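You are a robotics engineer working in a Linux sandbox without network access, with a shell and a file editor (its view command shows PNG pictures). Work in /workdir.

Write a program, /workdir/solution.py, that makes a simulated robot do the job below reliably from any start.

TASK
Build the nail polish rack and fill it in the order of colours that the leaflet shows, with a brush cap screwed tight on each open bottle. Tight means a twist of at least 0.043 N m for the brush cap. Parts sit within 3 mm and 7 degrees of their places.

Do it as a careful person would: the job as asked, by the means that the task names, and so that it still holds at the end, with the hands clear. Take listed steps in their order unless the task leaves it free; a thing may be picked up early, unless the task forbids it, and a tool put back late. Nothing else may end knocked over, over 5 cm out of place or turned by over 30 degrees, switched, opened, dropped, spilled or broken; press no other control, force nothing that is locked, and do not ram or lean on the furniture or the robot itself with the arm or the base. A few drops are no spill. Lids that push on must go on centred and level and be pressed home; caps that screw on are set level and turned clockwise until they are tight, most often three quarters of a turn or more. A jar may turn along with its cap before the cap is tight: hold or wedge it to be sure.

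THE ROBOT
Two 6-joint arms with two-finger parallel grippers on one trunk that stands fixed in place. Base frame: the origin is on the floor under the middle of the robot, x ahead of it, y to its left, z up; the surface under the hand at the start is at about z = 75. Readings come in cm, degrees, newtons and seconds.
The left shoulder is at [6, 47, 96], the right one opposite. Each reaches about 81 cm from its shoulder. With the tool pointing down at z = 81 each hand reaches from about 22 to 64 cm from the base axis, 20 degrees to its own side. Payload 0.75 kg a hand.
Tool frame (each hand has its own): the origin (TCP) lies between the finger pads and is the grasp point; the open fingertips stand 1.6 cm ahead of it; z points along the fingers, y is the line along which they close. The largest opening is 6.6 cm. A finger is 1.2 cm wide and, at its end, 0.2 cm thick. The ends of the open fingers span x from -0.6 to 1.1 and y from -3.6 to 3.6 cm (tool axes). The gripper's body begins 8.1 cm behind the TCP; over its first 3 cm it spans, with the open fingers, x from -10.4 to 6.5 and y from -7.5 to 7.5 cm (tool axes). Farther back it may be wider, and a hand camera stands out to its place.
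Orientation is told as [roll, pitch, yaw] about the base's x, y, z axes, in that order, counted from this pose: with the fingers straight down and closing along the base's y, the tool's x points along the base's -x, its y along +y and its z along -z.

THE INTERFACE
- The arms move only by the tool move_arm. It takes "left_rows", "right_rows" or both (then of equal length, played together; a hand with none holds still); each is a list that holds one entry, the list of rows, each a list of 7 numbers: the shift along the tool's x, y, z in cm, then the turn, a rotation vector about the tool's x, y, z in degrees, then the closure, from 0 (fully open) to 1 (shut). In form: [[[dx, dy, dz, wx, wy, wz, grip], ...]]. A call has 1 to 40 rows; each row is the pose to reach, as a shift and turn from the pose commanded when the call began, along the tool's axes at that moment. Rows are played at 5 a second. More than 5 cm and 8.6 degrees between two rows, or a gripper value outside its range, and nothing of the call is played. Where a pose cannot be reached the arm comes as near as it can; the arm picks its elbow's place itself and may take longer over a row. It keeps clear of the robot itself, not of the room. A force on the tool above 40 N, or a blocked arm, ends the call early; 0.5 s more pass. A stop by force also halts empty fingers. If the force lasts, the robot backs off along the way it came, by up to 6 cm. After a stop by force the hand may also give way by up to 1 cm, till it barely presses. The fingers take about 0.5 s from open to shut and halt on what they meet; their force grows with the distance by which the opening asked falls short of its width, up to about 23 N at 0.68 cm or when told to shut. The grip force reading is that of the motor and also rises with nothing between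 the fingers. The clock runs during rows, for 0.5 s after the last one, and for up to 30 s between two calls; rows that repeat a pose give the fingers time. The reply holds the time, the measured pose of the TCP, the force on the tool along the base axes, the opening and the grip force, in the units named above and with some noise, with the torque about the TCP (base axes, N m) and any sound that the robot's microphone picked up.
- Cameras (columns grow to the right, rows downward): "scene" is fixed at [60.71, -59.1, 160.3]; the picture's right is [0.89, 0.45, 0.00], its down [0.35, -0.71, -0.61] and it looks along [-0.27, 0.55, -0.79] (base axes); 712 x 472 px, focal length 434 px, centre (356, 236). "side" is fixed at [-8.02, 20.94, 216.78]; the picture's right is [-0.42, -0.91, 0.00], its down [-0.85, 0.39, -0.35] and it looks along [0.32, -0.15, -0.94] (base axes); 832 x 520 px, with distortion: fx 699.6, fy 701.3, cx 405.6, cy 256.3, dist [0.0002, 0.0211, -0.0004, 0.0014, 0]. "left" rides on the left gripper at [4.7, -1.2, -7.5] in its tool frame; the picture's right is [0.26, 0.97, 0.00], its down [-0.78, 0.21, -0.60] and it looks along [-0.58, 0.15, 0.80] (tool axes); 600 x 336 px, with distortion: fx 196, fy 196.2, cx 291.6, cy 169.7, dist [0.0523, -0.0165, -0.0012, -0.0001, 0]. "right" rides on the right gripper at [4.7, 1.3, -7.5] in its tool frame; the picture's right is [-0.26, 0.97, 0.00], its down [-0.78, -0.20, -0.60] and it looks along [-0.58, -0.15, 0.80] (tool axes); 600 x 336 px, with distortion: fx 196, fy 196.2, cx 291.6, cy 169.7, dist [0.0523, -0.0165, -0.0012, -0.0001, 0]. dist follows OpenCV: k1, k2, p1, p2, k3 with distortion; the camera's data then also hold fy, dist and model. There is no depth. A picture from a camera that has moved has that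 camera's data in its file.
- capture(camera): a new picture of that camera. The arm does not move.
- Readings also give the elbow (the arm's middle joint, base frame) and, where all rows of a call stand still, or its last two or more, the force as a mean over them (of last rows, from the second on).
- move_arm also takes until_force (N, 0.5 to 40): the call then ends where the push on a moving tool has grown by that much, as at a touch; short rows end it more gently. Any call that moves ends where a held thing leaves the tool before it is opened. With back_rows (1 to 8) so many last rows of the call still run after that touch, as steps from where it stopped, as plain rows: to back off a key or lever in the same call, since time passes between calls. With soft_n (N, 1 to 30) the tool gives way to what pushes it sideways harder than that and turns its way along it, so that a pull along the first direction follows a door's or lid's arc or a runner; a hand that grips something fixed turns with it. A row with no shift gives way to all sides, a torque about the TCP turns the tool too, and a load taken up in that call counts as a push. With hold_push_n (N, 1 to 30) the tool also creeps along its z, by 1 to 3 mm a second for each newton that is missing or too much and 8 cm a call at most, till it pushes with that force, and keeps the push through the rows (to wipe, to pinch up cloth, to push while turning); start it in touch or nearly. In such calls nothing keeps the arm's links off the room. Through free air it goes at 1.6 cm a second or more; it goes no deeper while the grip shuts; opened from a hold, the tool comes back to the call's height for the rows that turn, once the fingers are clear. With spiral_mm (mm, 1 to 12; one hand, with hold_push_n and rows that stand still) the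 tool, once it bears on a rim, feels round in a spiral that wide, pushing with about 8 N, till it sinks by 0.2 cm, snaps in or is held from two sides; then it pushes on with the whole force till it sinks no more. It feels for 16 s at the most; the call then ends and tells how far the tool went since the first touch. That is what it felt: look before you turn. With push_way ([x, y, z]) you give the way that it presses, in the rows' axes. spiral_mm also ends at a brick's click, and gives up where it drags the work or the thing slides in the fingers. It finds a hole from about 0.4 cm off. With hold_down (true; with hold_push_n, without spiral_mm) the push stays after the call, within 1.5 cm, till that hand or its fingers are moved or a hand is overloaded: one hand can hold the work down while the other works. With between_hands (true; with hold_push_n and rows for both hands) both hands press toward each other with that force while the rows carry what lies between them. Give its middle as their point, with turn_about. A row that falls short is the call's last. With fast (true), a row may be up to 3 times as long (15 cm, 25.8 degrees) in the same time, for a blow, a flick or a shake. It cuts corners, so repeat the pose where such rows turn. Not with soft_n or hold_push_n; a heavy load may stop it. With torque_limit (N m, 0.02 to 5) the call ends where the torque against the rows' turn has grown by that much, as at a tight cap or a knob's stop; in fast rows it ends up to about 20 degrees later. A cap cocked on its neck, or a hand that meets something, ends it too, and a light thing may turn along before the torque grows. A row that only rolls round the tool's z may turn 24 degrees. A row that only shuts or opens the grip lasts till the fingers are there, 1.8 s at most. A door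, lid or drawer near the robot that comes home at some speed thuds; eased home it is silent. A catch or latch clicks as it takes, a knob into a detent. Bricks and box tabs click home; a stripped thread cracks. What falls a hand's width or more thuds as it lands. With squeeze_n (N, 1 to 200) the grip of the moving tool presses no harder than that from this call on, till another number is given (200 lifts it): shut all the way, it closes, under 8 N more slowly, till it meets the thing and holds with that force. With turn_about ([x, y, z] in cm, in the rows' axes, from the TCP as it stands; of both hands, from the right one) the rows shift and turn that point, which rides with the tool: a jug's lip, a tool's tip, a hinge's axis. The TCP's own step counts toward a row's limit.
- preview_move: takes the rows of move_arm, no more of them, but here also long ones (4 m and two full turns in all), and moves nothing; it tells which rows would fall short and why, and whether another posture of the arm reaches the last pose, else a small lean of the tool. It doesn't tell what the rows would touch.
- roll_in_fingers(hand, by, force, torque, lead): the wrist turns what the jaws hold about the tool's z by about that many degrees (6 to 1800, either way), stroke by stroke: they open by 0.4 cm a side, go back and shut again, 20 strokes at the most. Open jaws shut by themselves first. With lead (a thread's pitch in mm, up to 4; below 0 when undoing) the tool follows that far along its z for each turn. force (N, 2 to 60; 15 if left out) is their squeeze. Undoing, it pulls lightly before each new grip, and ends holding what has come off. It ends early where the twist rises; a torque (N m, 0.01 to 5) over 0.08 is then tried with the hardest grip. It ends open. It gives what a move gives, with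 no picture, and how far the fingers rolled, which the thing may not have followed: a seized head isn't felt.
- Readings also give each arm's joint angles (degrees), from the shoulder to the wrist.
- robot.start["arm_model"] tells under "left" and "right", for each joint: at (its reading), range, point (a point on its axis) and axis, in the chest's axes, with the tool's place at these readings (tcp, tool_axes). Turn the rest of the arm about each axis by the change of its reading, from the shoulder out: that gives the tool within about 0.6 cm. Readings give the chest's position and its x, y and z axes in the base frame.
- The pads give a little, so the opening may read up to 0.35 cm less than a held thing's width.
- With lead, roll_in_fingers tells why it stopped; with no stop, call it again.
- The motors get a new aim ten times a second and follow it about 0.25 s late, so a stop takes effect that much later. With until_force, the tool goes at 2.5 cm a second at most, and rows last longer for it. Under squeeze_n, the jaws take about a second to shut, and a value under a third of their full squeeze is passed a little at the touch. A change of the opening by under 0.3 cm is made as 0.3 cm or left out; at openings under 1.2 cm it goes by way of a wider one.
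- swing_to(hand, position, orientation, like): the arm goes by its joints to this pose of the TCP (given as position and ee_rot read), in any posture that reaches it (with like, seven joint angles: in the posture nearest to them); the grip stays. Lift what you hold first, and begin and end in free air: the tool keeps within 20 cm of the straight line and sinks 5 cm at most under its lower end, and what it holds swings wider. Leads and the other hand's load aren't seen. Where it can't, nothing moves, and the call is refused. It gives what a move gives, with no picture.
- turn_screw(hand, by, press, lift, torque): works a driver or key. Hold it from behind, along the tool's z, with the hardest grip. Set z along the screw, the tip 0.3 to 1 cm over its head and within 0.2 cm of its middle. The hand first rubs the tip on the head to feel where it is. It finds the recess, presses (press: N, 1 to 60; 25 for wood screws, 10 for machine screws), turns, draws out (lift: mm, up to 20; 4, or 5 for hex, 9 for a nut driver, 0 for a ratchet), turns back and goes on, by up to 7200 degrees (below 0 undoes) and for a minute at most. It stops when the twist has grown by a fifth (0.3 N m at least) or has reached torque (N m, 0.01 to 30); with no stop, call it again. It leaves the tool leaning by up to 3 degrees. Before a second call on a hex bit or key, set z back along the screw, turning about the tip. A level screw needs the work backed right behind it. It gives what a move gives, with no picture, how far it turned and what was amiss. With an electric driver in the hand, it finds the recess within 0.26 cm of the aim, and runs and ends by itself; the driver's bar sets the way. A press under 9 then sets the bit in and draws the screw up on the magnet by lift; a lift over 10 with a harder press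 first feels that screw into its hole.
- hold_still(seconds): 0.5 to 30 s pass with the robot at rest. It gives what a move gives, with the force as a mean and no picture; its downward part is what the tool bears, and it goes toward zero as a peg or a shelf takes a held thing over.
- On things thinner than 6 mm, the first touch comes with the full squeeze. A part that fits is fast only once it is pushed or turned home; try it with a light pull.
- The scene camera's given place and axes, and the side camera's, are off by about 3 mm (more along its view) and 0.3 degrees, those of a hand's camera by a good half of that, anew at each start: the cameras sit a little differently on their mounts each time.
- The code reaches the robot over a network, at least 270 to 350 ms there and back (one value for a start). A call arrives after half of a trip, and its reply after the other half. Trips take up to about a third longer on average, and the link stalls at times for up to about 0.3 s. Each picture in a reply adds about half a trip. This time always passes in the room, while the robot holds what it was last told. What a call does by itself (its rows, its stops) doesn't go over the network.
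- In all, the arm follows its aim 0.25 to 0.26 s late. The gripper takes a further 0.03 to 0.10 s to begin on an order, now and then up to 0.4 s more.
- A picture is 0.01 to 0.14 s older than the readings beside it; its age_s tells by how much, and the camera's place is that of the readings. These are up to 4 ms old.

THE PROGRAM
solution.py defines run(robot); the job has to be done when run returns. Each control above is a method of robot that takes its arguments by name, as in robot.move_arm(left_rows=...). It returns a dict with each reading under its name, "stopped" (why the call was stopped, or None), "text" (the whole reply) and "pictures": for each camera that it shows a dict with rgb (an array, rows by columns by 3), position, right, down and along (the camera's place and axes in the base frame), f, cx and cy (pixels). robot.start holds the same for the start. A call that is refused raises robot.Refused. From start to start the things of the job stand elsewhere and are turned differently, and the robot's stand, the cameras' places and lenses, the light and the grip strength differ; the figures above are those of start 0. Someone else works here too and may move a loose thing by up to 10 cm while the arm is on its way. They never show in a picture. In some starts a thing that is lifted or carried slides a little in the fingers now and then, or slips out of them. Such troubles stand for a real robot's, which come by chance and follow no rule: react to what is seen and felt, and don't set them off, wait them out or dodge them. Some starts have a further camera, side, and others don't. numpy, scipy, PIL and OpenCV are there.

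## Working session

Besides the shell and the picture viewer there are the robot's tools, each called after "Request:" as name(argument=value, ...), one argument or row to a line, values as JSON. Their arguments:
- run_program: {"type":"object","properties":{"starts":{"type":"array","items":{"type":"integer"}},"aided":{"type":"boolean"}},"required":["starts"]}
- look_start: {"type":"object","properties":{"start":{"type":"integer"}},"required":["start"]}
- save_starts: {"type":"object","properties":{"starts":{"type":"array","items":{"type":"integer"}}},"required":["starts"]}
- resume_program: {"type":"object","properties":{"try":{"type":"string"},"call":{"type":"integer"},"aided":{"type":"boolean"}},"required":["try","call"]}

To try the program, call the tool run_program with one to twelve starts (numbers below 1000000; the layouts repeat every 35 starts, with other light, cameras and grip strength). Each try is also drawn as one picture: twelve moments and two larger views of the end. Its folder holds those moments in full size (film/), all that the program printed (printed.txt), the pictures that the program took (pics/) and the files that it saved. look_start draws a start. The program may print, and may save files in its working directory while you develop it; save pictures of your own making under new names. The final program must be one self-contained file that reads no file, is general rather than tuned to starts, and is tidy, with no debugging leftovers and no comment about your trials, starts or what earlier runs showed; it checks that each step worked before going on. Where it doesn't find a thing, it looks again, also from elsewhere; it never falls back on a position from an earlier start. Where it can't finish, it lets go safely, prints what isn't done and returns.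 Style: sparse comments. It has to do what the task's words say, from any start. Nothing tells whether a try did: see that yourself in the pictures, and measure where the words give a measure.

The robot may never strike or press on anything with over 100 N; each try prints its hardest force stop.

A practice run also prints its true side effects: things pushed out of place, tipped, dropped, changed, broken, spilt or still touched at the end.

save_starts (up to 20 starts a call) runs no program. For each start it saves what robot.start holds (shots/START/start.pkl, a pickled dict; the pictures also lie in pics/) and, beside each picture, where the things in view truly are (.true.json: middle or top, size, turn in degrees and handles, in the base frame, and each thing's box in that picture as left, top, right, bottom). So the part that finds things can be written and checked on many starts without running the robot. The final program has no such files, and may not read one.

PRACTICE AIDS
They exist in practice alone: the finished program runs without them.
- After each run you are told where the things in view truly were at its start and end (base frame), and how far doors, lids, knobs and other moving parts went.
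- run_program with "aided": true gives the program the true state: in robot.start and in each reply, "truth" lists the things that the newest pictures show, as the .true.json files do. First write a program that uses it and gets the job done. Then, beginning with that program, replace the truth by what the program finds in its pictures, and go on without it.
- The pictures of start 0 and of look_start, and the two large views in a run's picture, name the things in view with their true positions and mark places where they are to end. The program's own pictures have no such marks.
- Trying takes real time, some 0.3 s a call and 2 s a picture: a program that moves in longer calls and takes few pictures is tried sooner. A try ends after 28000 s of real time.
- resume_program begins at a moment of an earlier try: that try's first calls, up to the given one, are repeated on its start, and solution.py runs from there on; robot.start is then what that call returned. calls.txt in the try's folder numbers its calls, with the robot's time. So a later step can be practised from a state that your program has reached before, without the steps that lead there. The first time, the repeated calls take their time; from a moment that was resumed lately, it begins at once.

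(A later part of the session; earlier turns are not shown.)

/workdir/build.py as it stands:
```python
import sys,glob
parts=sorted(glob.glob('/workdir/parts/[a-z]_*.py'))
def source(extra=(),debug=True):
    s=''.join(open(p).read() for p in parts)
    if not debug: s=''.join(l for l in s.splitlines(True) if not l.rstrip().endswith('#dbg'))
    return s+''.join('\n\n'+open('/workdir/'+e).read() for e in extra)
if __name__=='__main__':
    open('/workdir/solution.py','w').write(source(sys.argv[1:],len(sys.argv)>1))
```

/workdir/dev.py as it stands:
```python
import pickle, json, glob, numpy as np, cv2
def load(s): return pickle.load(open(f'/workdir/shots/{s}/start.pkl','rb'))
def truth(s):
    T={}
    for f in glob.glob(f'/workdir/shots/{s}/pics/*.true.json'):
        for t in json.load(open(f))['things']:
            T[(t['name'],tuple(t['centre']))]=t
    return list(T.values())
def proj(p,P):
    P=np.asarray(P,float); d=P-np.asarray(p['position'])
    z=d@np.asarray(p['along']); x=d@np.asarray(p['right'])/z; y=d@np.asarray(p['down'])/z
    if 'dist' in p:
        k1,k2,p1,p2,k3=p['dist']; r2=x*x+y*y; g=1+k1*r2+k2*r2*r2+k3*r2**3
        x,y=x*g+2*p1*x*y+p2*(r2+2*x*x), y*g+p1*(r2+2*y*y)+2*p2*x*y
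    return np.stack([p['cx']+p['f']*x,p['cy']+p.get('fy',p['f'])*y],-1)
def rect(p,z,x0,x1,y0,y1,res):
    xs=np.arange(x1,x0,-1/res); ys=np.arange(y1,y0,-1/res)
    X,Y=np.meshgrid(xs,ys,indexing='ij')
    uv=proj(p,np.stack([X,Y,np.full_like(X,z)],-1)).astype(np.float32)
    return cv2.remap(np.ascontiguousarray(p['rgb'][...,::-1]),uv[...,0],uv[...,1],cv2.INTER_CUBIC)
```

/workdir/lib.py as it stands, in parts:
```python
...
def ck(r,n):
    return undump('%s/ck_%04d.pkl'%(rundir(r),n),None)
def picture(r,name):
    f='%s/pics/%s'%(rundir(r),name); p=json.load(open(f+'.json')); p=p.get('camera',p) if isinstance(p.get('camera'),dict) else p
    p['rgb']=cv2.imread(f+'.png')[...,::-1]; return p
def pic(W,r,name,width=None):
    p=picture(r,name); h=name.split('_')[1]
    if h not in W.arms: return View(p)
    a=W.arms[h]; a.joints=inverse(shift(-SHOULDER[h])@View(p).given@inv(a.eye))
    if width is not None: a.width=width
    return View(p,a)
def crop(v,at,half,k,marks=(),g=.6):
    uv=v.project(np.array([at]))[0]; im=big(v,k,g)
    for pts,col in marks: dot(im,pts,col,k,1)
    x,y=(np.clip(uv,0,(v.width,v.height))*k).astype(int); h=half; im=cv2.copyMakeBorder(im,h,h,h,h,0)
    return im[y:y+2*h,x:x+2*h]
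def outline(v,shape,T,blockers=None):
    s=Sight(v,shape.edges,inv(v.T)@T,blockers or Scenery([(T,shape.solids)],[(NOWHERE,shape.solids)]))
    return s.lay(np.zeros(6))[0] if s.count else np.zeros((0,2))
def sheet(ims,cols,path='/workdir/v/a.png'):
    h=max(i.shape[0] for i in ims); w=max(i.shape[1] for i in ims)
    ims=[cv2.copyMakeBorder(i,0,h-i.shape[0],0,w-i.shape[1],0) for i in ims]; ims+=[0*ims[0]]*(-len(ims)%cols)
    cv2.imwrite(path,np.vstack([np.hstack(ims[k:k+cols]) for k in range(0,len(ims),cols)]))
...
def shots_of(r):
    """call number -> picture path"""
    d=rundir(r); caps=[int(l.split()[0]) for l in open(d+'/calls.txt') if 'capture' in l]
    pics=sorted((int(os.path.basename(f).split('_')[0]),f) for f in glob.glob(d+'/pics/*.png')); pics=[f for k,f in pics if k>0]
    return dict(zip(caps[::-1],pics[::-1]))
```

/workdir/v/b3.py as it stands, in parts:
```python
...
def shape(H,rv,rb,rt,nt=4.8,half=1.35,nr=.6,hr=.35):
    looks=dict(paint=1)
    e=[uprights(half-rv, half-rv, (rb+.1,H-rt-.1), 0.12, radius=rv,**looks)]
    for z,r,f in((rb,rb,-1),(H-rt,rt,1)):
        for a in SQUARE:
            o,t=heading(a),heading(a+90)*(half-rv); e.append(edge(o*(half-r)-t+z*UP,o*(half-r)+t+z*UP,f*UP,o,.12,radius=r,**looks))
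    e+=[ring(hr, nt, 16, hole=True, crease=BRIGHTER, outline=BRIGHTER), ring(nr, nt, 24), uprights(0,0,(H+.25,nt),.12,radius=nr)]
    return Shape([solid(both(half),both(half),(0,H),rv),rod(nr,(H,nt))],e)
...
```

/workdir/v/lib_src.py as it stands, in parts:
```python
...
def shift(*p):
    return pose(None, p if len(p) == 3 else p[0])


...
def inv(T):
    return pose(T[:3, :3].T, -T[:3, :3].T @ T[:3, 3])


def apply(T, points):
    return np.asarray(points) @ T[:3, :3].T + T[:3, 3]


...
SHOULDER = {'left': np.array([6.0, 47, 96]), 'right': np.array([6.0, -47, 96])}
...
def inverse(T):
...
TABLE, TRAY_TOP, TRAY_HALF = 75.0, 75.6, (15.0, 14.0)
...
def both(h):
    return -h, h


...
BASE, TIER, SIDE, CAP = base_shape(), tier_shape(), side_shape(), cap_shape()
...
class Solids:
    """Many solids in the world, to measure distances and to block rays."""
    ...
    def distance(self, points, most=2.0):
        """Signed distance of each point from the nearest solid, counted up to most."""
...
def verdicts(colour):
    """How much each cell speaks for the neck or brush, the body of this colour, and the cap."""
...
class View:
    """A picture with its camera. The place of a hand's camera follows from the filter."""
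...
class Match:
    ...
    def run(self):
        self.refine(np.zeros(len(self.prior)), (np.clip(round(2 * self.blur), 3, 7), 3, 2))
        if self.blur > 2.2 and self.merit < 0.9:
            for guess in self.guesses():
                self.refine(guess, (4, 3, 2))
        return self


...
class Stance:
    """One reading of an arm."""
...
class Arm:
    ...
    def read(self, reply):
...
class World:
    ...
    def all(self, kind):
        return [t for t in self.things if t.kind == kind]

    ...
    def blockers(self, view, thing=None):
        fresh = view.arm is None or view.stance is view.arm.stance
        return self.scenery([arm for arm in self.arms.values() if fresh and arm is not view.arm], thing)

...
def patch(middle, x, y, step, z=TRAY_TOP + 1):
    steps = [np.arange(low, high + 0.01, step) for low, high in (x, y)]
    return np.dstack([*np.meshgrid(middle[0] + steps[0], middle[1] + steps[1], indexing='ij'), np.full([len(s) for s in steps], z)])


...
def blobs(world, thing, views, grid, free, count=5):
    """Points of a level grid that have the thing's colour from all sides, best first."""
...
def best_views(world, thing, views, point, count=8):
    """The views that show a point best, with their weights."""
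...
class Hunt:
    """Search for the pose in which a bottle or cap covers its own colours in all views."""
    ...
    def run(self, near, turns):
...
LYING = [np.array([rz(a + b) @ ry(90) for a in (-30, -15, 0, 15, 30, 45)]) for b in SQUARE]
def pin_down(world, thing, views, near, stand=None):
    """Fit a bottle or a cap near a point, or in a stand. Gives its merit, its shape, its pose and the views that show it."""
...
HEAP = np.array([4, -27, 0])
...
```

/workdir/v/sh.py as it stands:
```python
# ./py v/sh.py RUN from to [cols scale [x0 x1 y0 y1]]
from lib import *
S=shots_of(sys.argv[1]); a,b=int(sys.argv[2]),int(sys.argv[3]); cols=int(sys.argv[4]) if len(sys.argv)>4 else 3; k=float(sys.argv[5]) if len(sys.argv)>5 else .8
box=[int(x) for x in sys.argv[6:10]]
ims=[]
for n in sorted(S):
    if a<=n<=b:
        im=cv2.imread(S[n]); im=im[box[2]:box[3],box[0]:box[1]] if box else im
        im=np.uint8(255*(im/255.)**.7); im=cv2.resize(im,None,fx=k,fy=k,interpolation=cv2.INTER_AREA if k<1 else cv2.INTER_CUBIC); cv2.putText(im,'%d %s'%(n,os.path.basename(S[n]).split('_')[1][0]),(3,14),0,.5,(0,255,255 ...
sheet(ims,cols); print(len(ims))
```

```bash
cd /workdir; awk '/^rough 4.70/{f=1} f{print} /TROUBLE the cap is not where it was 1056/{exit}' runs/049_start47/log.txt | grep -E 'pinned|find|rough' | cut -c1-100 | head -60; cat parts/f_arm.py
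```

```text
rough 4.70 0.00
find cap False [   0.    0. -100.] 0.00
find cap False [   0.    0. -100.] 0.00
find cap False [   0.    0. -100.] 0.00
     pinned cap 0.09 0.28 0.27
     pinned cap 0.50 0.41 0.25
     pinned cap 0.50 0.45 0.25
     pinned cap 0.50 0.43 0.21
     pinned cap 0.52 0.40 0.30
     pinned cap 0.52 0.43 0.26
     pinned cap 0.52 0.44 0.24
     pinned cap 0.31 0.27 0.46
     pinned cap 0.31 0.24 0.62
     pinned cap 0.31 0.24 0.45
     pinned cap 0.41 0.33 0.33
     pinned cap 0.41 0.39 0.40
     pinned cap 0.41 0.38 0.18
     pinned cap 0.34 0.08 0.44
     pinned cap 0.34 0.14 0.11
     pinned cap 0.34 0.15 0.18
     pinned cap 0.26 0.23 0.17
     pinned cap 0.26 0.23 0.24
     pinned cap 0.26 0.20 0.34
     pinned cap 0.35 0.29 0.21
     pinned cap 0.35 0.31 0.40
     pinned cap 0.35 0.33 0.22
find cap False [   0.    0. -100.] 0.00
     pinned cap 0.09 0.28 0.31
     pinned cap 0.36 0.29 0.39
     pinned cap 0.36 0.29 0.28
     pinned cap 0.36 0.31 0.34
     pinned cap 0.48 0.49 0.11
     pinned cap 0.48 0.38 0.39
     pinned cap 0.48 0.40 0.21
     pinned cap 0.54 0.39 0.11
     pinned cap 0.54 0.35 0.20
     pinned cap 0.54 0.48 0.22
     pinned cap 0.44 0.41 0.47
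     pinned cap 0.44 0.25 0.23
     pinned cap 0.44 0.32 0.43
     pinned cap 0.45 0.40 0.25
     pinned cap 0.45 0.40 0.34
     pinned cap 0.45 0.35 0.28
     pinned cap 0.36 0.33 0.15
     pinned cap 0.36 0.29 0.38
     pinned cap 0.36 0.18 0.29
     pinned cap 0.32 0.30 0.52
     pinned cap 0.32 0.30 0.14
     pinned cap 0.32 0.29 0.14
find cap False [   0.    0. -100.] 0.00


# ---------------------------------------------------------------- arms

# Spreads of an arm's errors: its mount, its joints' zeros, their give under weight, and the tool on the wrist.
ARM_SPREAD = [0.5, 0.5, 0.5, 0.5, 0.5, 0.5, 1.5, 1.8, 1.8, 1.8, 1.8, 1.0,
              0, 0.12, 0.15, 0.5, 0.5, 0, 0.3, 0.3, 0.3, 1.8, 1.8, 1.8]
WANDER = np.array([0.05, 0.05, 0.05, 0.15, 0.15, 0.15])
NOT_WORTH_TURNING = np.array([0.04, 0.05, 0.07, 0.14, 0.1, 0.25])
GIVE = np.array([1.33, 0.216, 0.252, 5.5, 1.55, 5.5])  # degrees for each N m


class Play:
    """The band in which friction lets each joint rest off its command. Its width is learnt on the way."""

    SCATTER = np.array([0.1, 0.12, 0.15, 0.16, 0.15, 0.22])

    def __init__(self):
        self.scale = np.ones(6)
        self.P = np.tile(np.diag([1.0, 0.2 ** 2]), (6, 1, 1))

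    def band(self, q):
        load = weight_torques(q)
        half = np.array([0.15, 0.05, 0.1, 0.1, 0.17, 0.15]) + np.array([0, 0.17, 0.07, 0, 0, 0]) * np.abs(load)
        return np.array([0, 0.17, 0.1, 2.0, 0.8, 0]) * load, half * self.scale

    def command(self, q, sense):
        middle, half = self.band(q)
        return q - middle + sense * half

    def loosen(self, way):
        self.P[:, 0, 0] += min(way, 60) * 0.05 ** 2
        self.P[:, 1, 1] = np.minimum(self.P[:, 1, 1] + way * 0.006 ** 2, 0.2 ** 2)

    def learn(self, q, command, sense):
        """The command, corrected by where the joints that were driven have come to rest."""
        H = np.c_[np.ones(6), -sense * self.band(q)[1] / self.scale] * np.abs(sense)[:, None]
        PH = np.einsum('jab,jb->ja', self.P, H)
        gain = PH / (dots(H, PH) + self.SCATTER ** 2)[:, None]
        step = gain * (self.command(q, sense) - command)[:, None]
        self.P -= gain[:, :, None] * PH[:, None]
        self.scale = np.clip(self.scale + step[:, 1], 0.5, 1.8)
        return command + step[:, 0]


class Stance:
    """One reading of an arm."""

    def __init__(self, arm, T, joints):
        T = shift(-SHOULDER[arm.name]) @ T
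        exact = inverse(T)
        self.q = exact if exact is not None and np.abs(exact - joints).max() < 1.5 else joints
        self.rest = inv(forward(self.q)) @ T
        self.load = weight_torques(self.q)


class Arm:
    def __init__(self, robot, known, name):
        self.robot, self.known, self.name = robot, known, name
        self.part = known.block(ARM_SPREAD)
        self.wander_part = known.block(WANDER)
        self.eye_part = known.block([0.17, 0.17, 0.2, 0.2, 0.2, 0.2])
        self.stance = self.held = self.view = self.other = self.white = None
        self.read(robot.start)
        self.eye = inv(self.reading) @ View(robot.start['pictures'][name]).given
        self.play, self.command, self.sense = Play(), self.q.copy(), np.zeros(6)
        self.grip = self.held_width = 0.0

    def read(self, reply):
        def value(key):
            return reply[f'{self.name}_{key}']
        side = -1 if self.name == 'left' else 1
        self.joints = np.array(value('joint angles'))[[0, 1, 3, 4, 5, 6]] * (side, 1, 1, side, 1, side)
        self.width = value('grip_width')
        roll, pitch, yaw = value('ee_rot')
        self.observe(pose(rz(yaw) @ ry(pitch) @ rx(roll) @ FINGERS_DOWN, value('position')))
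        self.torque = -self.reading[:3, 2] @ value('wrist_torque')
        return reply

    def observe(self, reading):
        if self.stance:
            far, turned = gap(self.reading, reading)
            self.known.fade(self.wander_part, np.exp(-far / 25 - turned / 60 - 0.002), WANDER)
        self.reading, self.stance = reading, Stance(self, reading, self.joints)

    @property
    def q(self):
        return self.stance.q

    @property
    def T(self):
        return self.pose_at(self.stance)

    @property
    def mount(self):
        return shift(SHOULDER[self.name]) @ twist(self.known.x[self.part][:6])

    def true_joints(self, q, load):
        errors = self.known.x[self.part]
        return q + errors[6:12] + errors[12:18] * load

    def tool(self, now=True):
        return twist(self.known.x[self.part][18:] + self.known.x[self.wander_part] * now)

    def pose_at(self, stance):
        return self.mount @ forward(self.true_joints(stance.q, stance.load)) @ stance.rest @ self.tool(stance is self.stance)

    def pose_of(self, q):
        return self.mount @ forward(self.true_joints(q, weight_torques(q))) @ self.tool()

    def jacobian(self, stance=None):
        stance = stance or self.stance
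        T, mount = self.pose_at(stance), self.mount
        _, axes, points = links(self.true_joints(stance.q, stance.load))
        axes = axes @ mount[:3, :3].T
        joints = np.hstack([cross(apply(mount, points), axes) * RAD, axes]).T
        J = self.known.own(self.wander_part, T) * (stance is self.stance)
        J[:, self.part] = np.hstack([adjoint(mount), joints, joints * stance.load, adjoint(T)])
        return J

    def solve(self, T, exact=True):
        """Joint readings at which the tool truly stands at T, or None."""
        true = inverse(inv(self.mount) @ T @ inv(self.tool()))
        if true is None:
            return None
        q = true - self.known.x[self.part][6:12]
        if exact:
            q = q - self.known.x[self.part][12:18] * weight_torques(q)
        return q

    def look(self):
        self.view = View(self.robot.capture(camera=self.name)['pictures'][self.name], self)
        return self.view

    def send(self, commands, grips=None, **options):
        """Play joint commands as rows."""
        back, grips = inv(forward(self.command)), np.clip([self.grip] if grips is None else grips, 0, 1)
        reply = self.move([[*untwist(back @ forward(command)), grips[min(k, len(grips) - 1)]]
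                           for k, command in enumerate(commands)], **options)
        self.command = np.array(commands[-1])
        if reply['stopped']:
            self.command = self.play.command(self.q, 0)
            self.play.P[:, 0, 0] = 1
            if self.held:
                self.move([[0] * 6 + [self.grip]] * 4)
        if self.held and self.width < self.held_width - min(0.35, 0.6 * self.held_width):
            thing, self.held = self.held, None
            thing.vanish()
            raise Lost(thing, 'has slipped out of the fingers')
        return reply

    def move(self, rows, **options):
        rows = np.array(rows, float).tolist()
        try:
            reply = self.robot.move_arm(**{f'{self.name}_rows': [rows]}, **options)
        except self.robot.Refused as refusal:
            raise Failed(f'a move was refused: {refusal}') from refusal
        self.grip = rows[-1][6]
        self.other.read(reply)
        return self.read(reply)

    def commands_for(self, path, bias, driven):
        """Commands that make up for friction along a path of joint angles, in steps that a row allows.
        Joints with a sign in driven are driven that way all along."""
        commands, at, self.sense = [self.command], self.q, np.zeros(6)
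        ahead = np.array([*path[2:], path[-1], path[-1]])[:len(path)]
        bias = np.broadcast_to(bias, (len(path), 6))
        for q, soon, extra in zip([at, *path], [ahead[0], *ahead], [bias[0], *bias]):
            turning = np.abs(soon - at) > NOT_WORTH_TURNING
            self.sense = np.where(driven, driven, np.where(turning, np.sign(soon - at), self.sense))
            at = np.where((q - at) * self.sense > 0, q, at)
            lead = 0.8 if len(commands) == 1 else 1
            last, command = commands[-1], self.play.command(at, lead * self.sense) + extra
            far, turned = gap(forward(last), forward(command))
            count = int(max(far / 4.6, turned / 7.9, np.abs(command - last).max() / 14)) + 1
            commands += [last + (command - last) * (k + 1) / count for k in range(count)]
        return commands[1:]

    def follow(self, path, free=True, bias=0.0, driven=0, **options):
        start = self.reading
        commands = self.commands_for(path, bias, driven)
        for k in range(0, len(commands), 40):
            reply = self.send(commands[k:k + 40], **options)
            if reply['stopped']:
                return reply
        far, turned = gap(start, self.reading)
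        self.play.loosen(far + turned / 3)
        if free:
            self.command = self.play.learn(self.q, self.command, self.sense)
        return reply

    def sweep(self, stops, speed=1.0):
        """Go through these joint angles, easing in and out."""
        stops = np.array([self.q, *stops])
        rows = [0.0]
        for a, b in zip(stops, stops[1:]):
            poses = [forward(a + (b - a) * s) for s in np.linspace(0, 1, 5)]
            rows.append(rows[-1] + 1e-3 + 4 * max(max(np.divide(gap(A, B), (4.2, 7.4))) for A, B in zip(poses, poses[1:])))
        count = int(rows[-1] / speed) + 3
        pace = np.minimum(1, np.minimum(np.arange(1, count + 1) / 2.0, np.arange(count, 0, -1) ** 1.5 / 5.0))
        along = np.cumsum(pace) / pace.sum() * rows[-1]
        return self.follow(np.array([np.interp(along, rows, stops[:, j]) for j in range(6)]).T)

    def path_to(self, T, shares):
        start = self.T
        path = [self.solve(between(start, T, s)) for s in shares]
        if any(q is None for q in path):
            raise Failed('a pose is out of reach')
        return path

    def line(self, T, step=1.0, **options):
        """Go straight to T."""
        far, turned = gap(self.T, T)
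        count = int(max(far / step, turned / (3 * step))) + 2
        return self.follow(self.path_to(T, 1 - (1 - np.arange(1, count + 1) / count) ** 1.6), **options)

    def levers(self, point):
        """How each joint moves a point, and its axis."""
        _, axes, points = links(self.q)
        return cross(axes, point - apply(self.mount, points)), axes

    def bearing(self, point, force):
        """How far the joints give when the tool bears down on a point."""
        return -GIVE * self.levers(point)[0][:, 2] * force / 100

    def press(self, T, point, force, sway=0.0, twirl=0.0):
        """Go to T and bear down on a point, in such a way that the soft joints do not push it aside.
        Meanwhile these joints can sway the point (cm) and twirl the tool about the upright (degrees)."""
        bias, (moves, axes) = self.bearing(point, force), self.levers(point)
        if not sway:
            return self.line(T, 0.3, free=False, bias=bias)
        soft = GIVE > 1
        J = np.hstack([moves * RAD, axes * (0.03, 0.03, 0.1)]).T * soft
        time = np.arange(1, 17)
        size = np.sin(np.minimum(time / 15, 1) * np.pi) ** 0.5
        wanted = np.zeros((16, 6))
        wanted[:, 0], wanted[:, 1], wanted[:, 5] = sway * np.cos(time), sway * np.sin(time), 0.1 * twirl * np.sin(1.45 * time)
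        bias = bias + size[:, None] * wanted @ J @ np.linalg.inv(J.T @ J + 0.05 ** 2 * np.eye(6))
        return self.follow(self.path_to(T, np.minimum(time / 13, 1)), False, bias)

    def miss(self, T, point=(0, 0, 0)):
        """How far a point of the tool is from where it would be with the tool at T (world axes)."""
        return apply(self.T, point) - apply(T, point)

    def trim(self, T, within=0.1, point=(0, 0, 0), tries=4, weights=(1, 1, 0.5)):
        for _ in range(tries):
            if norm(self.miss(T, point) * weights) < within and gap(self.T, T)[1] < 0.7:
                break
            self.line(T, 0.3)

    def open_to(self, width):
        self.send([self.command] * 2, [1 - width / OPEN], squeeze_n=200)

    def shut_on(self, width, squeeze=200):
        """Close gently on something of this width. True if it is there."""
        self.send([self.command] * 5, [1 - (self.width + width) / 2 / OPEN, 1 - width / OPEN, 1], squeeze_n=squeeze)
        self.held_width = self.width
        return abs(self.width + 0.1 - width) < 0.3

    def release(self, opening):
        self.send([self.command] * 4, 1 - np.linspace(self.width, opening, 3) / OPEN, squeeze_n=200)
```

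```bash
cd /workdir; for d in runs/04[0-9]_* runs/039_*; do s=${d##*start}; n=$(grep -c 'ROUGH' $d/log.txt 2>/dev/null); if [ "${n:-0}" -gt 0 ]; then echo "== $d layout $((s%35))"; grep -E 'ROUGH|^rough' $d/log.txt | sed -E 's/np.float64\(([-0-9.]{1,5})[0-9]*\)/\1/g; s/  */ /g' | cut -c1-125 | head -4; fi; done 2>&1 | head -90
```

```text
== runs/041_start13 layout 13
LEG cap right 9.48 9.48 ROUGH False w 5.82 tilts 48.00 48.01 [-0.12 6.6 -0.13 6.52] [ 69.81 -38.52 75.8 ] 91.30
rough 5.82 5.64
== runs/041_start27 layout 27
LEG cap right 6.77 6.77 ROUGH False w 3.58 tilts 37.69 48.32 [ 0.15 4.38 -0.04 4.28] [60.63 -6.67 76.26] 104.75
rough 3.58 1.73
== runs/041_start29 layout 29
LEG red bottle right 3.57 3.57 ROUGH False w 5.79 tilts 24.00 22.94 [0.11 6.6 0.23 6.49] [ 57.83 -44.39 76.37] 89.71
rough 5.79 4.34
LEG cap right 5.06 5.06 ROUGH False w 5.83 tilts 12.00 12.10 [ 0.02 6.6 -0.09 6.53] [ 57.5 -17.85 75.8 ] 88.42
rough 5.83 3.84
== runs/041_start31 layout 31
LEG cap right 6.56 6.56 ROUGH False w 4.47 tilts 26.67 28.33 [ 0.16 6.27 -0.02 5.17] [46.84 -0.05 75.98] 84.54
rough 4.47 3.36
LEG cap right 5.90 5.90 ROUGH False w 0.34 tilts 36.00 36.28 [0.04 2.14 0.02 1.04] [41.57 -0.86 75.74] 90.28
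rough 0.34 0.30
== runs/041_start32 layout 32
LEG cap right 4.56 4.56 ROUGH False w 1.61 tilts 12.00 13.74 [ 0.11 3.41 -0.03 2.31] [ 57. -19.9 75.86] 91.74
rough 1.61 0.26
== runs/041_start34 layout 34
LEG purple bottle right 5.10 5.10 ROUGH False w 3.16 tilts 26.67 26.16 [0.06 3.96 0.13 3.86] [ 26.09 -23.91 76.23] 89.98
rough 3.16 2.83
== runs/046_start23 layout 23
LEG cap right 11.45 11.45 ROUGH False w 3.80 tilts 49.12 48.32 [-0.05 4.6 -0.08 4.5 ] [ 72.68 -17.32 75.76] 88.33
== runs/047_start23 layout 23
LEG cap right 11.46 11.46 ROUGH False w 3.80 tilts 49.12 48.32 [-0.05 4.6 -0.09 4.5 ] [ 72.68 -17.32 75.76] 88.33
LEG cap right 12.75 12.75 ROUGH False w 3.84 tilts 48.00 47.37 [-0.04 4.64 -0.1 4.54] [ 72.63 -17.32 75.69] 91.29
rough 3.84 3.60
== runs/048_start35 layout 0
LEG cap right 6.90 6.90 ROUGH False w 2.60 tilts 16.91 15.67 [0.04 3.4 0.06 3.3 ] [56.32 -5.63 75.87] 91.29
rough 2.60 1.61
== runs/048_start40 layout 5
LEG cap right 3.55 3.55 ROUGH False w 4.70 tilts 12.00 11.73 [0.33 5.9 0.33 5.4 ] [ 43.68 -39.62 76.52] 90.28
rough 4.70 3.58
== runs/048_start41 layout 6
LEG cap right 5.53 5.53 ROUGH False w 5.88 tilts 24.00 23.70 [0. 6.6 0.03 6.6 ] [ 70.17 -37.04 75.84] 91.29
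rough 5.88 3.57
LEG cap right 3.53 3.53 ROUGH False w 4.70 tilts 12.00 10.36 [0.27 5.9 0.33 5.4 ] [ 60.71 -33.18 76.52] 91.71
rough 4.70 3.55
== runs/048_start42 layout 7
LEG cap right 3.57 3.57 ROUGH False w 4.70 tilts 12.00 10.43 [0.27 5.9 0.32 5.4 ] [ 48.56 -39.53 76.52] 91.64
rough 4.70 3.57
== runs/048_start44 layout 9
LEG cap right 3.63 3.63 ROUGH False w 4.70 tilts 12.00 10.73 [0.26 5.9 0.32 5.4 ] [ 62.83 -39.25 76.34] 91.33
rough 4.70 3.60
== runs/048_start45 layout 10
LEG cap right 3.68 3.68 ROUGH False w 4.71 tilts 12.00 10.09 [0.22 5.91 0.31 5.41] [ 49.02 -32.58 76.5 ] 92.00
rough 4.71 3.49
== runs/048_start46 layout 11
LEG brown bottle right 4.79 4.79 ROUGH False w 5.13 tilts 12.00 13.69 [0.24 6.6 0.27 5.83] [ 67.63 -32.24 76.21] 91.40
rough 5.13 4.90
LEG cap left 7.07 7.07 ROUGH False w 2.74 tilts 37.69 35.96 [ 0.02 3.54 -0.03 3.44] [61.64 3.15 75.79] 92.13
LEG cap right 6.52 6.52 ROUGH False w 5.88 tilts 36.00 36.65 [ 0.02 6.6 -0. 6.58] [ 67.85 -14.99 75.68] 92.28
== runs/049_start47 layout 12
LEG cap right 3.44 3.44 ROUGH False w 4.70 tilts 12.00 10.34 [0.31 5.9 0.35 5.4 ] [ 49.3 -41.66 76.54] 91.73
rough 4.70 0.00
LEG cap left 9.04 9.04 ROUGH False w 2.92 tilts 26.67 6.34 [-0.07 3.72 -0.3 3.62] [30.26 3.55 83.82] 57.09
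LEG cap right 8.33 8.33 ROUGH False w 3.75 tilts 26.67 41.43 [ 0.34 5.55 -0.25 4.95] [ 48.95 -45.87 75.46] 64.62
== runs/049_start49 layout 14
LEG cap right 3.71 3.71 ROUGH False w 4.71 tilts 12.00 9.47 [0.22 5.91 0.31 5.41] [ 58.18 -25.09 76.48] 92.64
rough 4.71 3.48
LEG cap right 3.59 3.59 ROUGH False w 5.82 tilts 12.00 12.05 [ 0.2 6.6 -0.05 6.52] [ 58.16 -41.19 76.67] 88.92
rough 5.82 5.75
== runs/049_start53 layout 18
LEG cap right 5.15 5.15 ROUGH False w 5.88 tilts 24.00 24.86 [0.05 6.6 0.11 6.6 ] [ 63.86 -15.93 75.8 ] 92.79
rough 5.88 3.62
== runs/049_start61 layout 26
LEG tier left 10.15 10.15 ROUGH False w 4.68 tilts 26.67 29.81 [-0.22 5.48 -0.29 5.38] [65.82 26.86 76.34] 3.35
rough 4.68 4.44
LEG cap left 9.25 9.25 ROUGH False w 4.66 tilts 36.00 36.56 [0.04 6.46 0.06 5.86] [53.67 -3.71 75.86] 91.09
rough 4.66 0.28
== runs/049_start79 layout 9
LEG cap right 3.57 3.57 ROUGH False w 4.70 tilts 12.00 10.63 [0.27 5.9 0.33 5.4 ] [ 63.32 -39.09 76.35] 91.43
rough 4.70 3.60
== runs/049_start81 layout 11
LEG brown bottle right 5.12 5.12 ROUGH False w 5.10 tilts 12.00 12.02 [0.23 6.6 0.35 5.8 ] [ 67.79 -32.45 76.06] 89.64
rough 5.10 3.84
LEG cap right 6.31 6.31 ROUGH False w 5.88 tilts 36.00 35.90 [0.02 6.6 0.02 6.58] [ 67.94 -15.39 75.82] 89.62
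rough 5.88 5.62
```

```bash
cd /workdir; for d in runs/03[89]_* runs/04[0-9]_*; do s=${d##*start}; r=$(grep -E '^DONE' $d/log.txt | tail -1 | cut -c1-60); echo "$((s%35)) ${d#runs/} ${r:-none}"; done | sort -n | awk '{l=$1; $1=""; a[l]=a[l] " |" $0} END{for(i=0;i<35;i++) print i, a[i]}' | sed -E 's/\| 038_start[0-9]+ none//; s/_start/_/g; s/DONE \[\] [0-9.]+/OK/g' | cut -c1-200
```

```text
0   | 048_35 OK
1  | 039_1 none | 048_36 OK
2   | 048_37 OK
3  | 039_3 none | 048_38 OK
4   | 048_39 OK
5  | 039_5 none | 048_40 OK
6   | 048_41 OK
7   | 048_42 OK
8  | 039_8 none | 048_43 OK
9  | 039_9 none | 048_44 DONE ['the purple bottle has no tight cap'] 3548.30 | 049_79 OK
10   | 048_45 OK
11   | 048_46 DONE ['the pink bottle has no tight cap'] 3107.20 | 049_81 DONE ['the purple bottle has no tight cap', 'the pink bottle
12  | 039_12 none | 049_47 DONE ['the purple bottle has no tight cap'] 3797.90
13   | 041_13 DONE ['the purple bottle is not in its place', 'the purple b
14  | 039_14 none | 049_49 OK
15   | 040_15 none
16   | 049_51 OK
17  | 039_17 none | 049_52 OK
18  | 039_18 none | 049_53 OK
19  | 039_19 none | 040_19 DONE 1923.80
20  | 039_20 none | 049_55 OK
21  | 039_21 none | 049_56 OK
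22   | 049_57 OK
23  | 041_23 DONE ['the teal bottle has no tight cap', 'the purple bottle | 042_23 none | 043_23 none | 044_23 DONE ['the brown bottle is not in its place', 'the purple bo | 045_23 none | 046_23 DONE 
24  | 041_24 none | 049_59 OK
25  | 041_25 OK
26   | 049_61 OK
27  | 041_27 OK
28  | 041_28 DONE ['the brown bottle has no tight cap'] 2144.10
29  | 041_29 DONE ['the brown bottle is not in its place', 'the brown bot
30  | 041_30 DONE ['the teal bottle has no tight cap', 'the purple bottle
31  | 041_31 DONE ['the purple bottle is not in its place', 'the purple b
32  | 041_32 DONE ['the brown bottle has no tight cap'] 1992.30
33  | 041_33 OK
34  | 041_34 DONE ['the pink bottle has no tight cap', 'the brown bottlegrep: runs/042_start23/log.txt: No such file or directory
```

```bash
cd /workdir; python3 - <<'E'
s=open('lib.py').read()
old=s[s.index('def pic(W'):s.index('def crop')]
new='''def pic(W,r,name,width=None):
    p=picture(r,name); h=name.split('_')[1]
    if h not in W.arms: return View(p)
    a=W.arms[h]; T=View(p).given@inv(a.eye); keep=a.stance,a.width
    a.stance=Stance(a,T,inverse(shift(-SHOULDER[h])@T))
    if width is not None: a.width=width
    v=View(p,a); a.stance,a.width=keep
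    return v
def pics(W,r,a,b,width=6.6):
    S=shots_of(r); return [pic(W,r,os.path.basename(S[n])[:-4],width) for n in sorted(S) if a<=n<=b]
'''
open('lib.py','w').write(s.replace(old,new))
E
cat > v/d1.py <<'E'
from lib import *
import lib
J=ck('049_start47',1056); W=J.world
V=pics(W,'049_start47',976,1056); print(len(V))
d=W.all('dryer')[0]
c=W.all('cap')[0]
P=np.array([49,-45.3,76])
bv=best_views(W,c,V,P,10); print([(V.index(v),round(w,2)) for v,w in bv])
lib.log=lambda *a:print(*['%.2f'%x if isinstance(x,float) else x for x in a])
r=pin_down(W,c,V,P); print(r[:3:2])
ims=[]
hunt=Hunt(W,CAP,verdicts(None),bv[:8]); f=max([hunt.run(P,t) for t in LYING],key=lambda f:f[0]); print(f[0],apply(f[1],(0,0,1.7)),f[1][:3,2])
for v,w in bv:
    ims.append(crop(v,P,150,4,[(outline(v,d.shape,d.T),(0,255,0)),(outline(v,c.shape,f[1],W.blockers(v,c)),(0,0,255))]))
sheet(ims,5)
solids = Solids([(t.T, t.shape.solids[t.kind in ('tray', 'base'):]) for t in W.things])
grid=patch(W.middle+HEAP,both(30),both(30),.4,TABLE+1.2); free=solids.distance(grid.reshape(-1, 3)).reshape(grid.shape[:2]) > 0.4
print(blobs(W,c,V,grid,free&(grid[...,0]>21)))
E
./py v/d1.py
```

```text
40
[(27, np.float64(0.91)), (7, np.float64(0.83)), (3, np.float64(0.63)), (4, np.float64(0.59)), (5, np.float64(0.59)), (9, np.float64(0.56)), (0, np.float64(0.55)), (2, np.float64(0.53)), (20, np.float64(0.52)), (25, np.float64(0.48))]
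      ends 0.26 0.00 0.20 -50.01
     pinned cap 0.56 0.48 0.26
      ends 0.22 0.00 0.17 -48.08
     pinned cap 0.56 0.41 0.22
      ends 0.26 0.00 0.21 -27.27
     pinned cap 0.56 0.40 0.26
(0,)
0.5561796791488537 [ 49.26 -45.64  76.07] [-0.15  0.98 -0.14]
[array([ 47.87, -45.45,  76.2 ]), array([ 50.27, -45.05,  76.2 ])]
```

View /workdir/v/a.png

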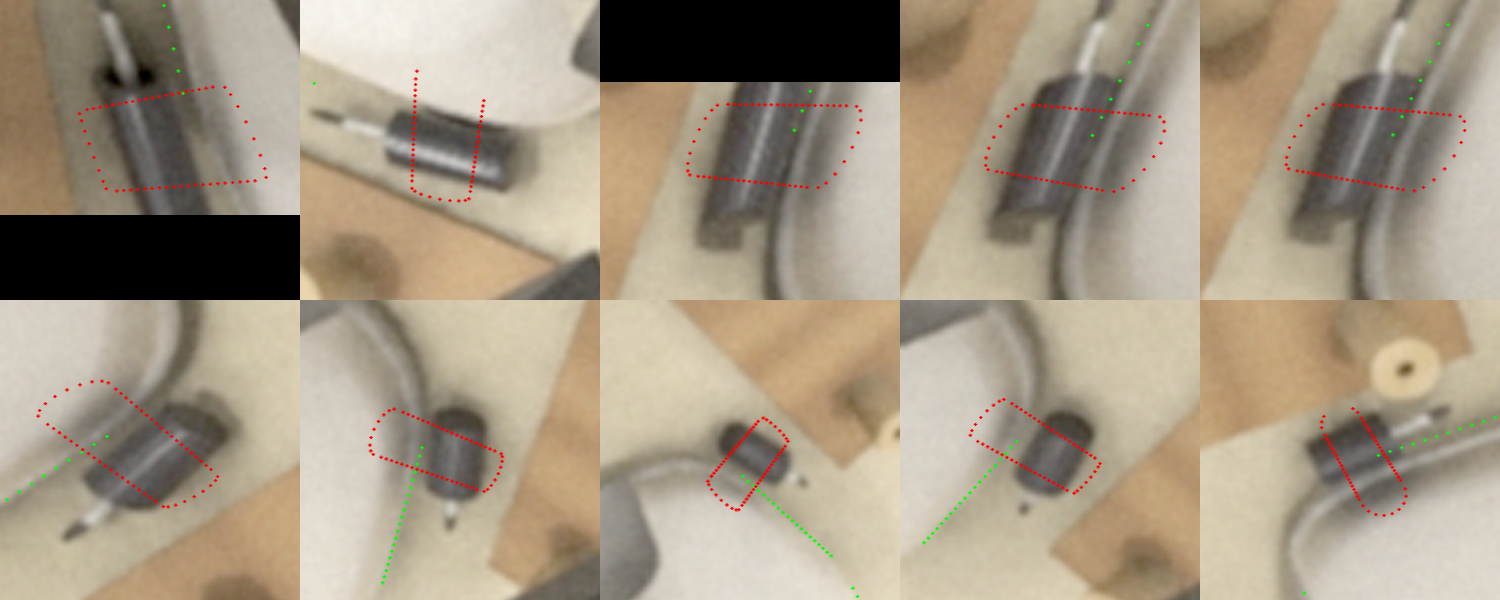

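```bash
cd /workdir; ./lg 049_start61 'TROUBLE|LEG cap|END cap|screwed|stopped' | cut -c1-160; n=$(grep -n 'has no cap' runs/049_start61/log.txt | head -1 | cut -d: -f1); sed -n "$((n-22)),$((n+14))p" runs/049_start61/log.txt | grep -vE '^ +(base|tray|tier|side) ' | sed -E 's/  */ /g' | cut -c1-150
```

```text
LEG cap right .04 .04 True w 1.70 tilts 5.53 7.31 [.6 3.5 .6 2.9] [61.06 -35.8 79.88] 2.19
END cap [.06 .01 .11] 1.20 
== ck 704 screwed t=1393 cpu=45
LEG cap right 2.77 2.77 True w 1.70 tilts 46.36 44.32 [.23 2.9 .6 2.9 ] [55.75 -45.3 76.51] 91.36
END cap [-.19 .27 -.43] .57 
TROUBLE the purple bottle has no cap where the fingers feel for it 765
LEG cap right 3.19 3.19 True w 1.70 tilts 32.02 59.24 [.31 3.5 .6 2.9 ] [37.65 -56.82 75.85] 92.02
END cap [.19 -.02 .37] 6.50 
== ck 894 screwed t=1797 cpu=59
LEG cap right 3.95 3.95 True w 1.70 tilts 39.39 52.53 [.25 3.5 .6 2.9 ] [64.36 -15.93 75.8 ] 91.89
END cap [-.18 .09 -.01] 1.66 
== ck 980 screwed t=1978 cpu=62
LEG cap right 3.94 3.94 True w 1.70 tilts 38.72 51.27 [.23 3.5 .6 2.9 ] [64.41 -15.95 75.86] 91.22
TROUBLE the cap is not where it was 983
LEG cap left 9.25 9.25 ROUGH False w 4.66 tilts 36.00 36.56 [.04 6.46 .06 5.86] [53.67 -3.71 75.86] 91.09
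END cap [-1.51 1.61 .04] 59.15 
LEG cap left 4.32 4.32 True w 1.70 tilts 36.82 52.45 [.13 3.5 .3 2.4 ] [35.56 20.59 76.5 ] 89.32
END cap [.04 .04 .02] .75 
== ck 1132 screwed t=2340 cpu=83
 ends 0.15 0.00 0.17 -1.01
 cap b2.4 n76 s0.15 x9 NO
 ends 0.30 0.00 0.19 -13.51
 cap b10.8 n76 s0.30 x12 NO
END cap [-0.19 0.27 -0.43] 0.57 
== ck 749 carried cap t=1478 cpu=48
idle [0.02 0. 0.02 0.05 0.03]
 purple bottle b0.7 n31 s0.18 x7 NO
twister [ 0.12 -0.01 0.19] 4.20 F [18. 20. 2.] w 4.20
TROUBLE the purple bottle has no cap where the fingers feel for it 765
== ck 765 trouble t=1521 cpu=48
```

```bash
cd /workdir; for s in 49 51 52 53 55 56 57 59 79; do echo "== $s: $(./lg 049_start$s 'TROUBLE' | sed 's/TROUBLE the //; s/TROUBLE //' | tr '\n' ';')  $(grep ^DONE runs/049_start$s/log.txt)"; done; for s in 35 36 37 38 39 40 41 42 43 45; do echo "== $s: $(./lg 048_start$s 'TROUBLE' | sed 's/TROUBLE the //; s/TROUBLE //' | tr '\n' ';')  $(grep ^DONE runs/048_start$s/log.txt)"; done
```

```text
== 49:   DONE [] 2012.80
== 51: tier has slipped out of the fingers 233;tier is not where it was 248;cap is not where it was 559;cap is held the wrong way round 745;cap is held the wrong way round 805;  DONE [] 2366.10
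== 52:   DONE [] 1866.10
== 53: tier is not where it was 226;red bottle is not where it was 612;cap is held the wrong way round 629;cap has moved 652;  DONE [] 2405.90
== 55: cap is held the wrong way round 865;cap has moved 889;  DONE [] 2101.60
== 56: blue bottle is not where it was 443;tier does not take the red bottle 515;cap is not where it was 741;  DONE [] 2348.20
== 57: cap is held the wrong way round 801;cap is not where it was 995;  DONE [] 2559.20
== 59: brown bottle is not where it was 266;brown bottle has slipped out of the fingers 292;  DONE [] 2024.10
== 79: there is no free way 500;cap has slid in the fingers 782;  DONE [] 2078.30
== 35: tier is not where it was 246;tier does not take the brown bottle 355;tier does not take the brown bottle 439;a pose is out of reach 534;cap has slid in the fingers 968;  DONE [] 2546.20
== 36: tier is not where it was 169;  DONE [] 2127.60
== 37: brown bottle cannot be made out in the fingers 357;  DONE [] 2227.20
== 38: side has slid in the fingers 134;yellow bottle is not where it was 555;cap is not where it was 806;  DONE [] 2167.70
== 39:   DONE [] 1986.10
== 40: brown bottle cannot be made out in the fingers 344;brown bottle is not where it was 363;orange bottle cannot be made out in the fingers 571;orange bottle has slid in the fingers 658;orange bottle is not where it was 685;orange bottle has slipped out of the fingers 711;cap has slid in the fingers 813;cap is not where it was 836;cap has slid in the fingers 856;  DONE [] 2877.00
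== 41: brown bottle is not where it was 71;red bottle cannot be made out in the fingers 625;cap has slipped out of the fingers 991;  DONE [] 2359.00
== 42: tier has slipped out of the fingers 220;blue bottle is not where it was 440;yellow bottle is not where it was 528;  DONE [] 2032.40
== 43: tier has slipped out of the fingers 237;tier does not take the teal bottle 430;  DONE [] 2058.50
== 45: base is not between the fingers 82;base is not where it was 151;side does not come to rest 229;cap is not where it was 929;cap is not where it was 945;  DONE [] 2444.30
```

```bash
cd /workdir; ./lc 049_start61 'LEG cap right 2.77' 50 '^XX' | cut -c1-420; ./py v/sh.py 049_start61 725 772 4 0.62
```

```text
LEG cap right 2.77 2.77 True w 1.70 tilts 46.36 44.32 [.23 2.9 .6 2.9 ] [55.75 -45.3 76.51] 91.36| ends .87 -.22 .69 .00| cap b3.4 n57 s0.87 x2 | ends .83 .26 .37 -11.29| cap b1.5 n63 s0.83 x1 
at grasp [.01 -.01 -.02] F [-6. 2. -.] w 2.92| ends .64 .00 .32 .73| cap b3.4 n14 s0.64 x10 
in hand [-.12 .01 .11 .11 5.93 1.25] [.05 .03 .11 .75 .99 1.75] 1.58| purple b0.5 n22 s0.30 x1 NO| ends .75 .00 .37 -2.00| cap b1.1 n12 s0.75 x4 | purple b0.9 n71 s0.90 x4 | ends .76 8.00 .51 -7.59| cap b1.1 n57 s0.76 x11 
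hover [-.3 -.16 3.39] [.05 .03 .04 .39 .62 1.76]
near [-.06 .02 3.21]
press 2.32 0 .00 [-.03 -.06 2.36] F [2. 1. 4.] w 1.58
RACK FOLLOWED| purple b0.6 n52 s0.90 x6 | ends .77 .00 .59 -4.15| cap b1.0 n44 s0.77 x3 
brush [.1 -.14 1.73] [.08 -.19 1.73]
near [.16 .27 1.72]
press -.08 0 .00 [.23 .46 1.71] F [5. 1. 25.] w 1.58
near [.11 .2 1.58]
press -.08 0 .00 [-.21 .53 .5 ] F [4. 4. 19.] w 1.66
near [-.12 -.02 .44]
press -.08 0 .00 [-.12 .18 -.29] F [2. 3. 12.] w 1.62| plain .05 .33| purple b0.7 n41 s0.18 x2 NO| ends .13 .00 .19 -2.05| cap b2.2 n46 s0.13 x7 NO| ends .22 .00 .16 -9.47| cap b11.6 n46 s0.22 x4 NO
sunk [-.19 .27 -.45] .59 -.45| ends .15 .00 .17 -1.01| cap b2.4 n76 s0.15 x9 NO| ends .30 .00 .19 -13.51| cap b10.8 n76 s0.30 x12 NO
END cap [-.19 .27 -.43] .57 
== ck 749 carried cap t=1478
idle [.02 . .02 .05 .03]| purple b0.7 n31 s0.18 x7 NO
twister [.12 -.01 .19] 4.20 F [18. 20. 2.] w 4.20
TROUBLE the purple has no cap where the fingers feel for it 765
== ck 765 trouble t=1521
RACK FOLLOWED| purple b1.2 n70 s0.81 x11 | ends .12 .00 .15 -11.58
10
```

View /workdir/v/a.png

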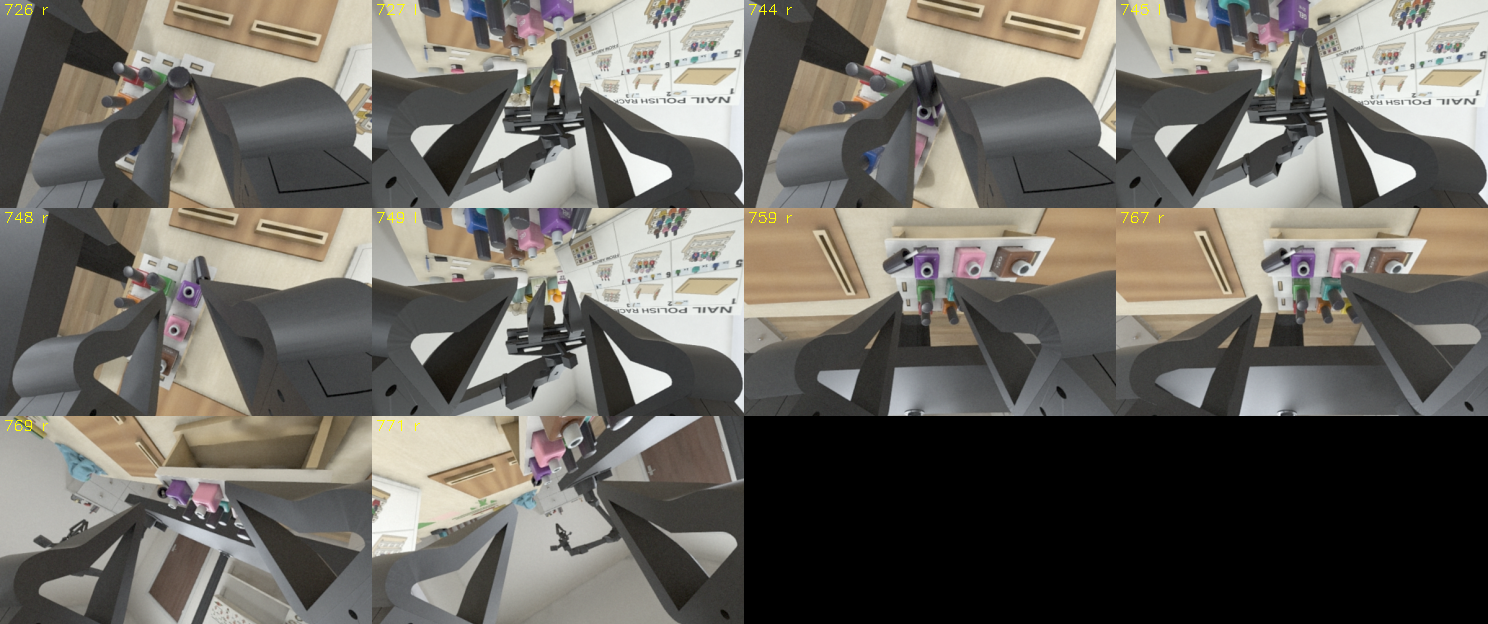

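```bash
cd /workdir; ./lc 049_start61 'LEG cap right 2.77' 36 '^XX' >/dev/null; awk '/LEG cap right 2.77/{f=1} f{print} /== ck 749/{exit}' runs/049_start61/log.txt | sed -E 's/  */ /g' | cut -c1-110 | sed -n '14,62p'; cat > v/z.py <<'E'
# ./py v/z.py RUN n:x:y:half ...
from lib import *
S=shots_of(sys.argv[1]); ims=[]
for a in sys.argv[2:]:
    n,x,y,h=map(int,a.split(':')); im=cv2.copyMakeBorder(cv2.imread(S[n]),h,h,h,h,0)[y:y+2*h,x:x+2*h]
    im=cv2.resize(np.uint8(255*(im/255.)**.7),(360,360),interpolation=cv2.INTER_CUBIC); cv2.putText(im,str(n),(3,14),0,.5,(0,255,255),1); ims.append(im)
sheet(ims,4)
E
./py v/z.py 049_start61 719:290:130:60 722:290:130:60 723:300:70:60 726:290:130:60 727:300:70:60 744:290:130:60 745:300:60:60 2>&1 | tail -1; grep capture runs/049_start61/calls.txt | awk '$1>704 && $1<750{printf "%s ",$1}'
```

```text
 side b1.0 n24 s0.84 x1 
 ends 0.64 0.00 0.32 0.73
 cap b3.4 n14 s0.64 x10 
in hand [-0.12 0.01 0.11 0.11 5.93 1.25] [0.05 0.03 0.11 0.75 0.99 1.75] 1.58
 base b0.6 n25 s0.93 x1 
 tray b0.7 n56 s1.00 x1 
 tray b0.4 n12 s1.00 x2 
 tier b0.4 n66 s0.81 x1 
 tier b0.3 n18 s0.53 x1 NO
 tier b0.3 n29 s1.00 x0 
 purple bottle b0.5 n22 s0.30 x1 NO
 ends 0.75 0.00 0.37 -2.00
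 cap b1.1 n12 s0.75 x4 
 base b0.4 n28 s0.91 x0 
 tray b0.5 n54 s1.00 x0 
 tray b0.9 n45 s0.97 x2 
 tier b0.6 n106 s0.80 x2 
 tier b0.6 n41 s0.69 x3 
 tier b0.3 n39 s0.89 x0 
 purple bottle b0.9 n71 s0.90 x4 
 ends 0.76 8.00 0.51 -7.59
 cap b1.1 n57 s0.76 x11 
hover [-0.3 -0.16 3.39] [0.05 0.03 0.04 0.39 0.62 1.76]
near [-0.06 0.02 3.21]
press 2.32 0 0.00 [-0.03 -0.06 2.36] F [2. 1. 4.] w 1.58
 base b0.4 n32 s0.93 x1 
 tray b0.5 n55 s1.00 x2 
 tray b0.4 n43 s0.96 x2 
 tier b0.4 n91 s0.56 x11 NO
 tier b0.5 n38 s0.79 x30 
 tier b0.3 n44 s0.88 x0 
 tier b5.5 n92 s0.80 x3 
RACK FOLLOWED
 purple bottle b0.6 n52 s0.90 x6 
 ends 0.77 0.00 0.59 -4.15
 cap b1.0 n44 s0.77 x3 
brush [ 0.1 -0.14 1.73] [ 0.08 -0.19 1.73]
near [0.16 0.27 1.72]
press -0.08 0 0.00 [0.23 0.46 1.71] F [ 5. 1. 25.] w 1.58
near [0.11 0.2 1.58]
press -0.08 0 0.00 [-0.21 0.53 0.5 ] F [ 4. 4. 19.] w 1.66
near [-0.12 -0.02 0.44]
press -0.08 0 0.00 [-0.12 0.18 -0.29] F [ 2. 3. 12.] w 1.62
 base b0.6 n34 s0.77 x4 
 tray b0.7 n56 s1.00 x1 
 tray b0.4 n31 s0.84 x0 
 tier b0.5 n97 s0.31 x9 NO
 tier b0.6 n44 s0.09 x0 NO
 tier b0.4 n46 s0.24 x0 NO
KeyError: 719
707 709 715 717 720 721 726 727 744 745 748 749 
```

```bash
cd /workdir; ./py v/z.py 049_start61 717:290:130:60 720:290:130:60 721:300:60:60 715:290:130:60 726:290:130:60 727:300:60:60 744:290:130:60 745:300:50:60 2>&1 | tail -1; sed -n '719,728p' runs/049_start61/calls.txt | cut -c1-150
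```

```text
719 1431.8 s move_arm
720 1432.1 s capture
721 1432.5 s capture
722 1434.5 s move_arm
723 1435.9 s move_arm
724 1437.7 s move_arm
725 1440.0 s move_arm
726 1440.3 s capture
727 1440.8 s capture
728 1443.1 s move_arm
```

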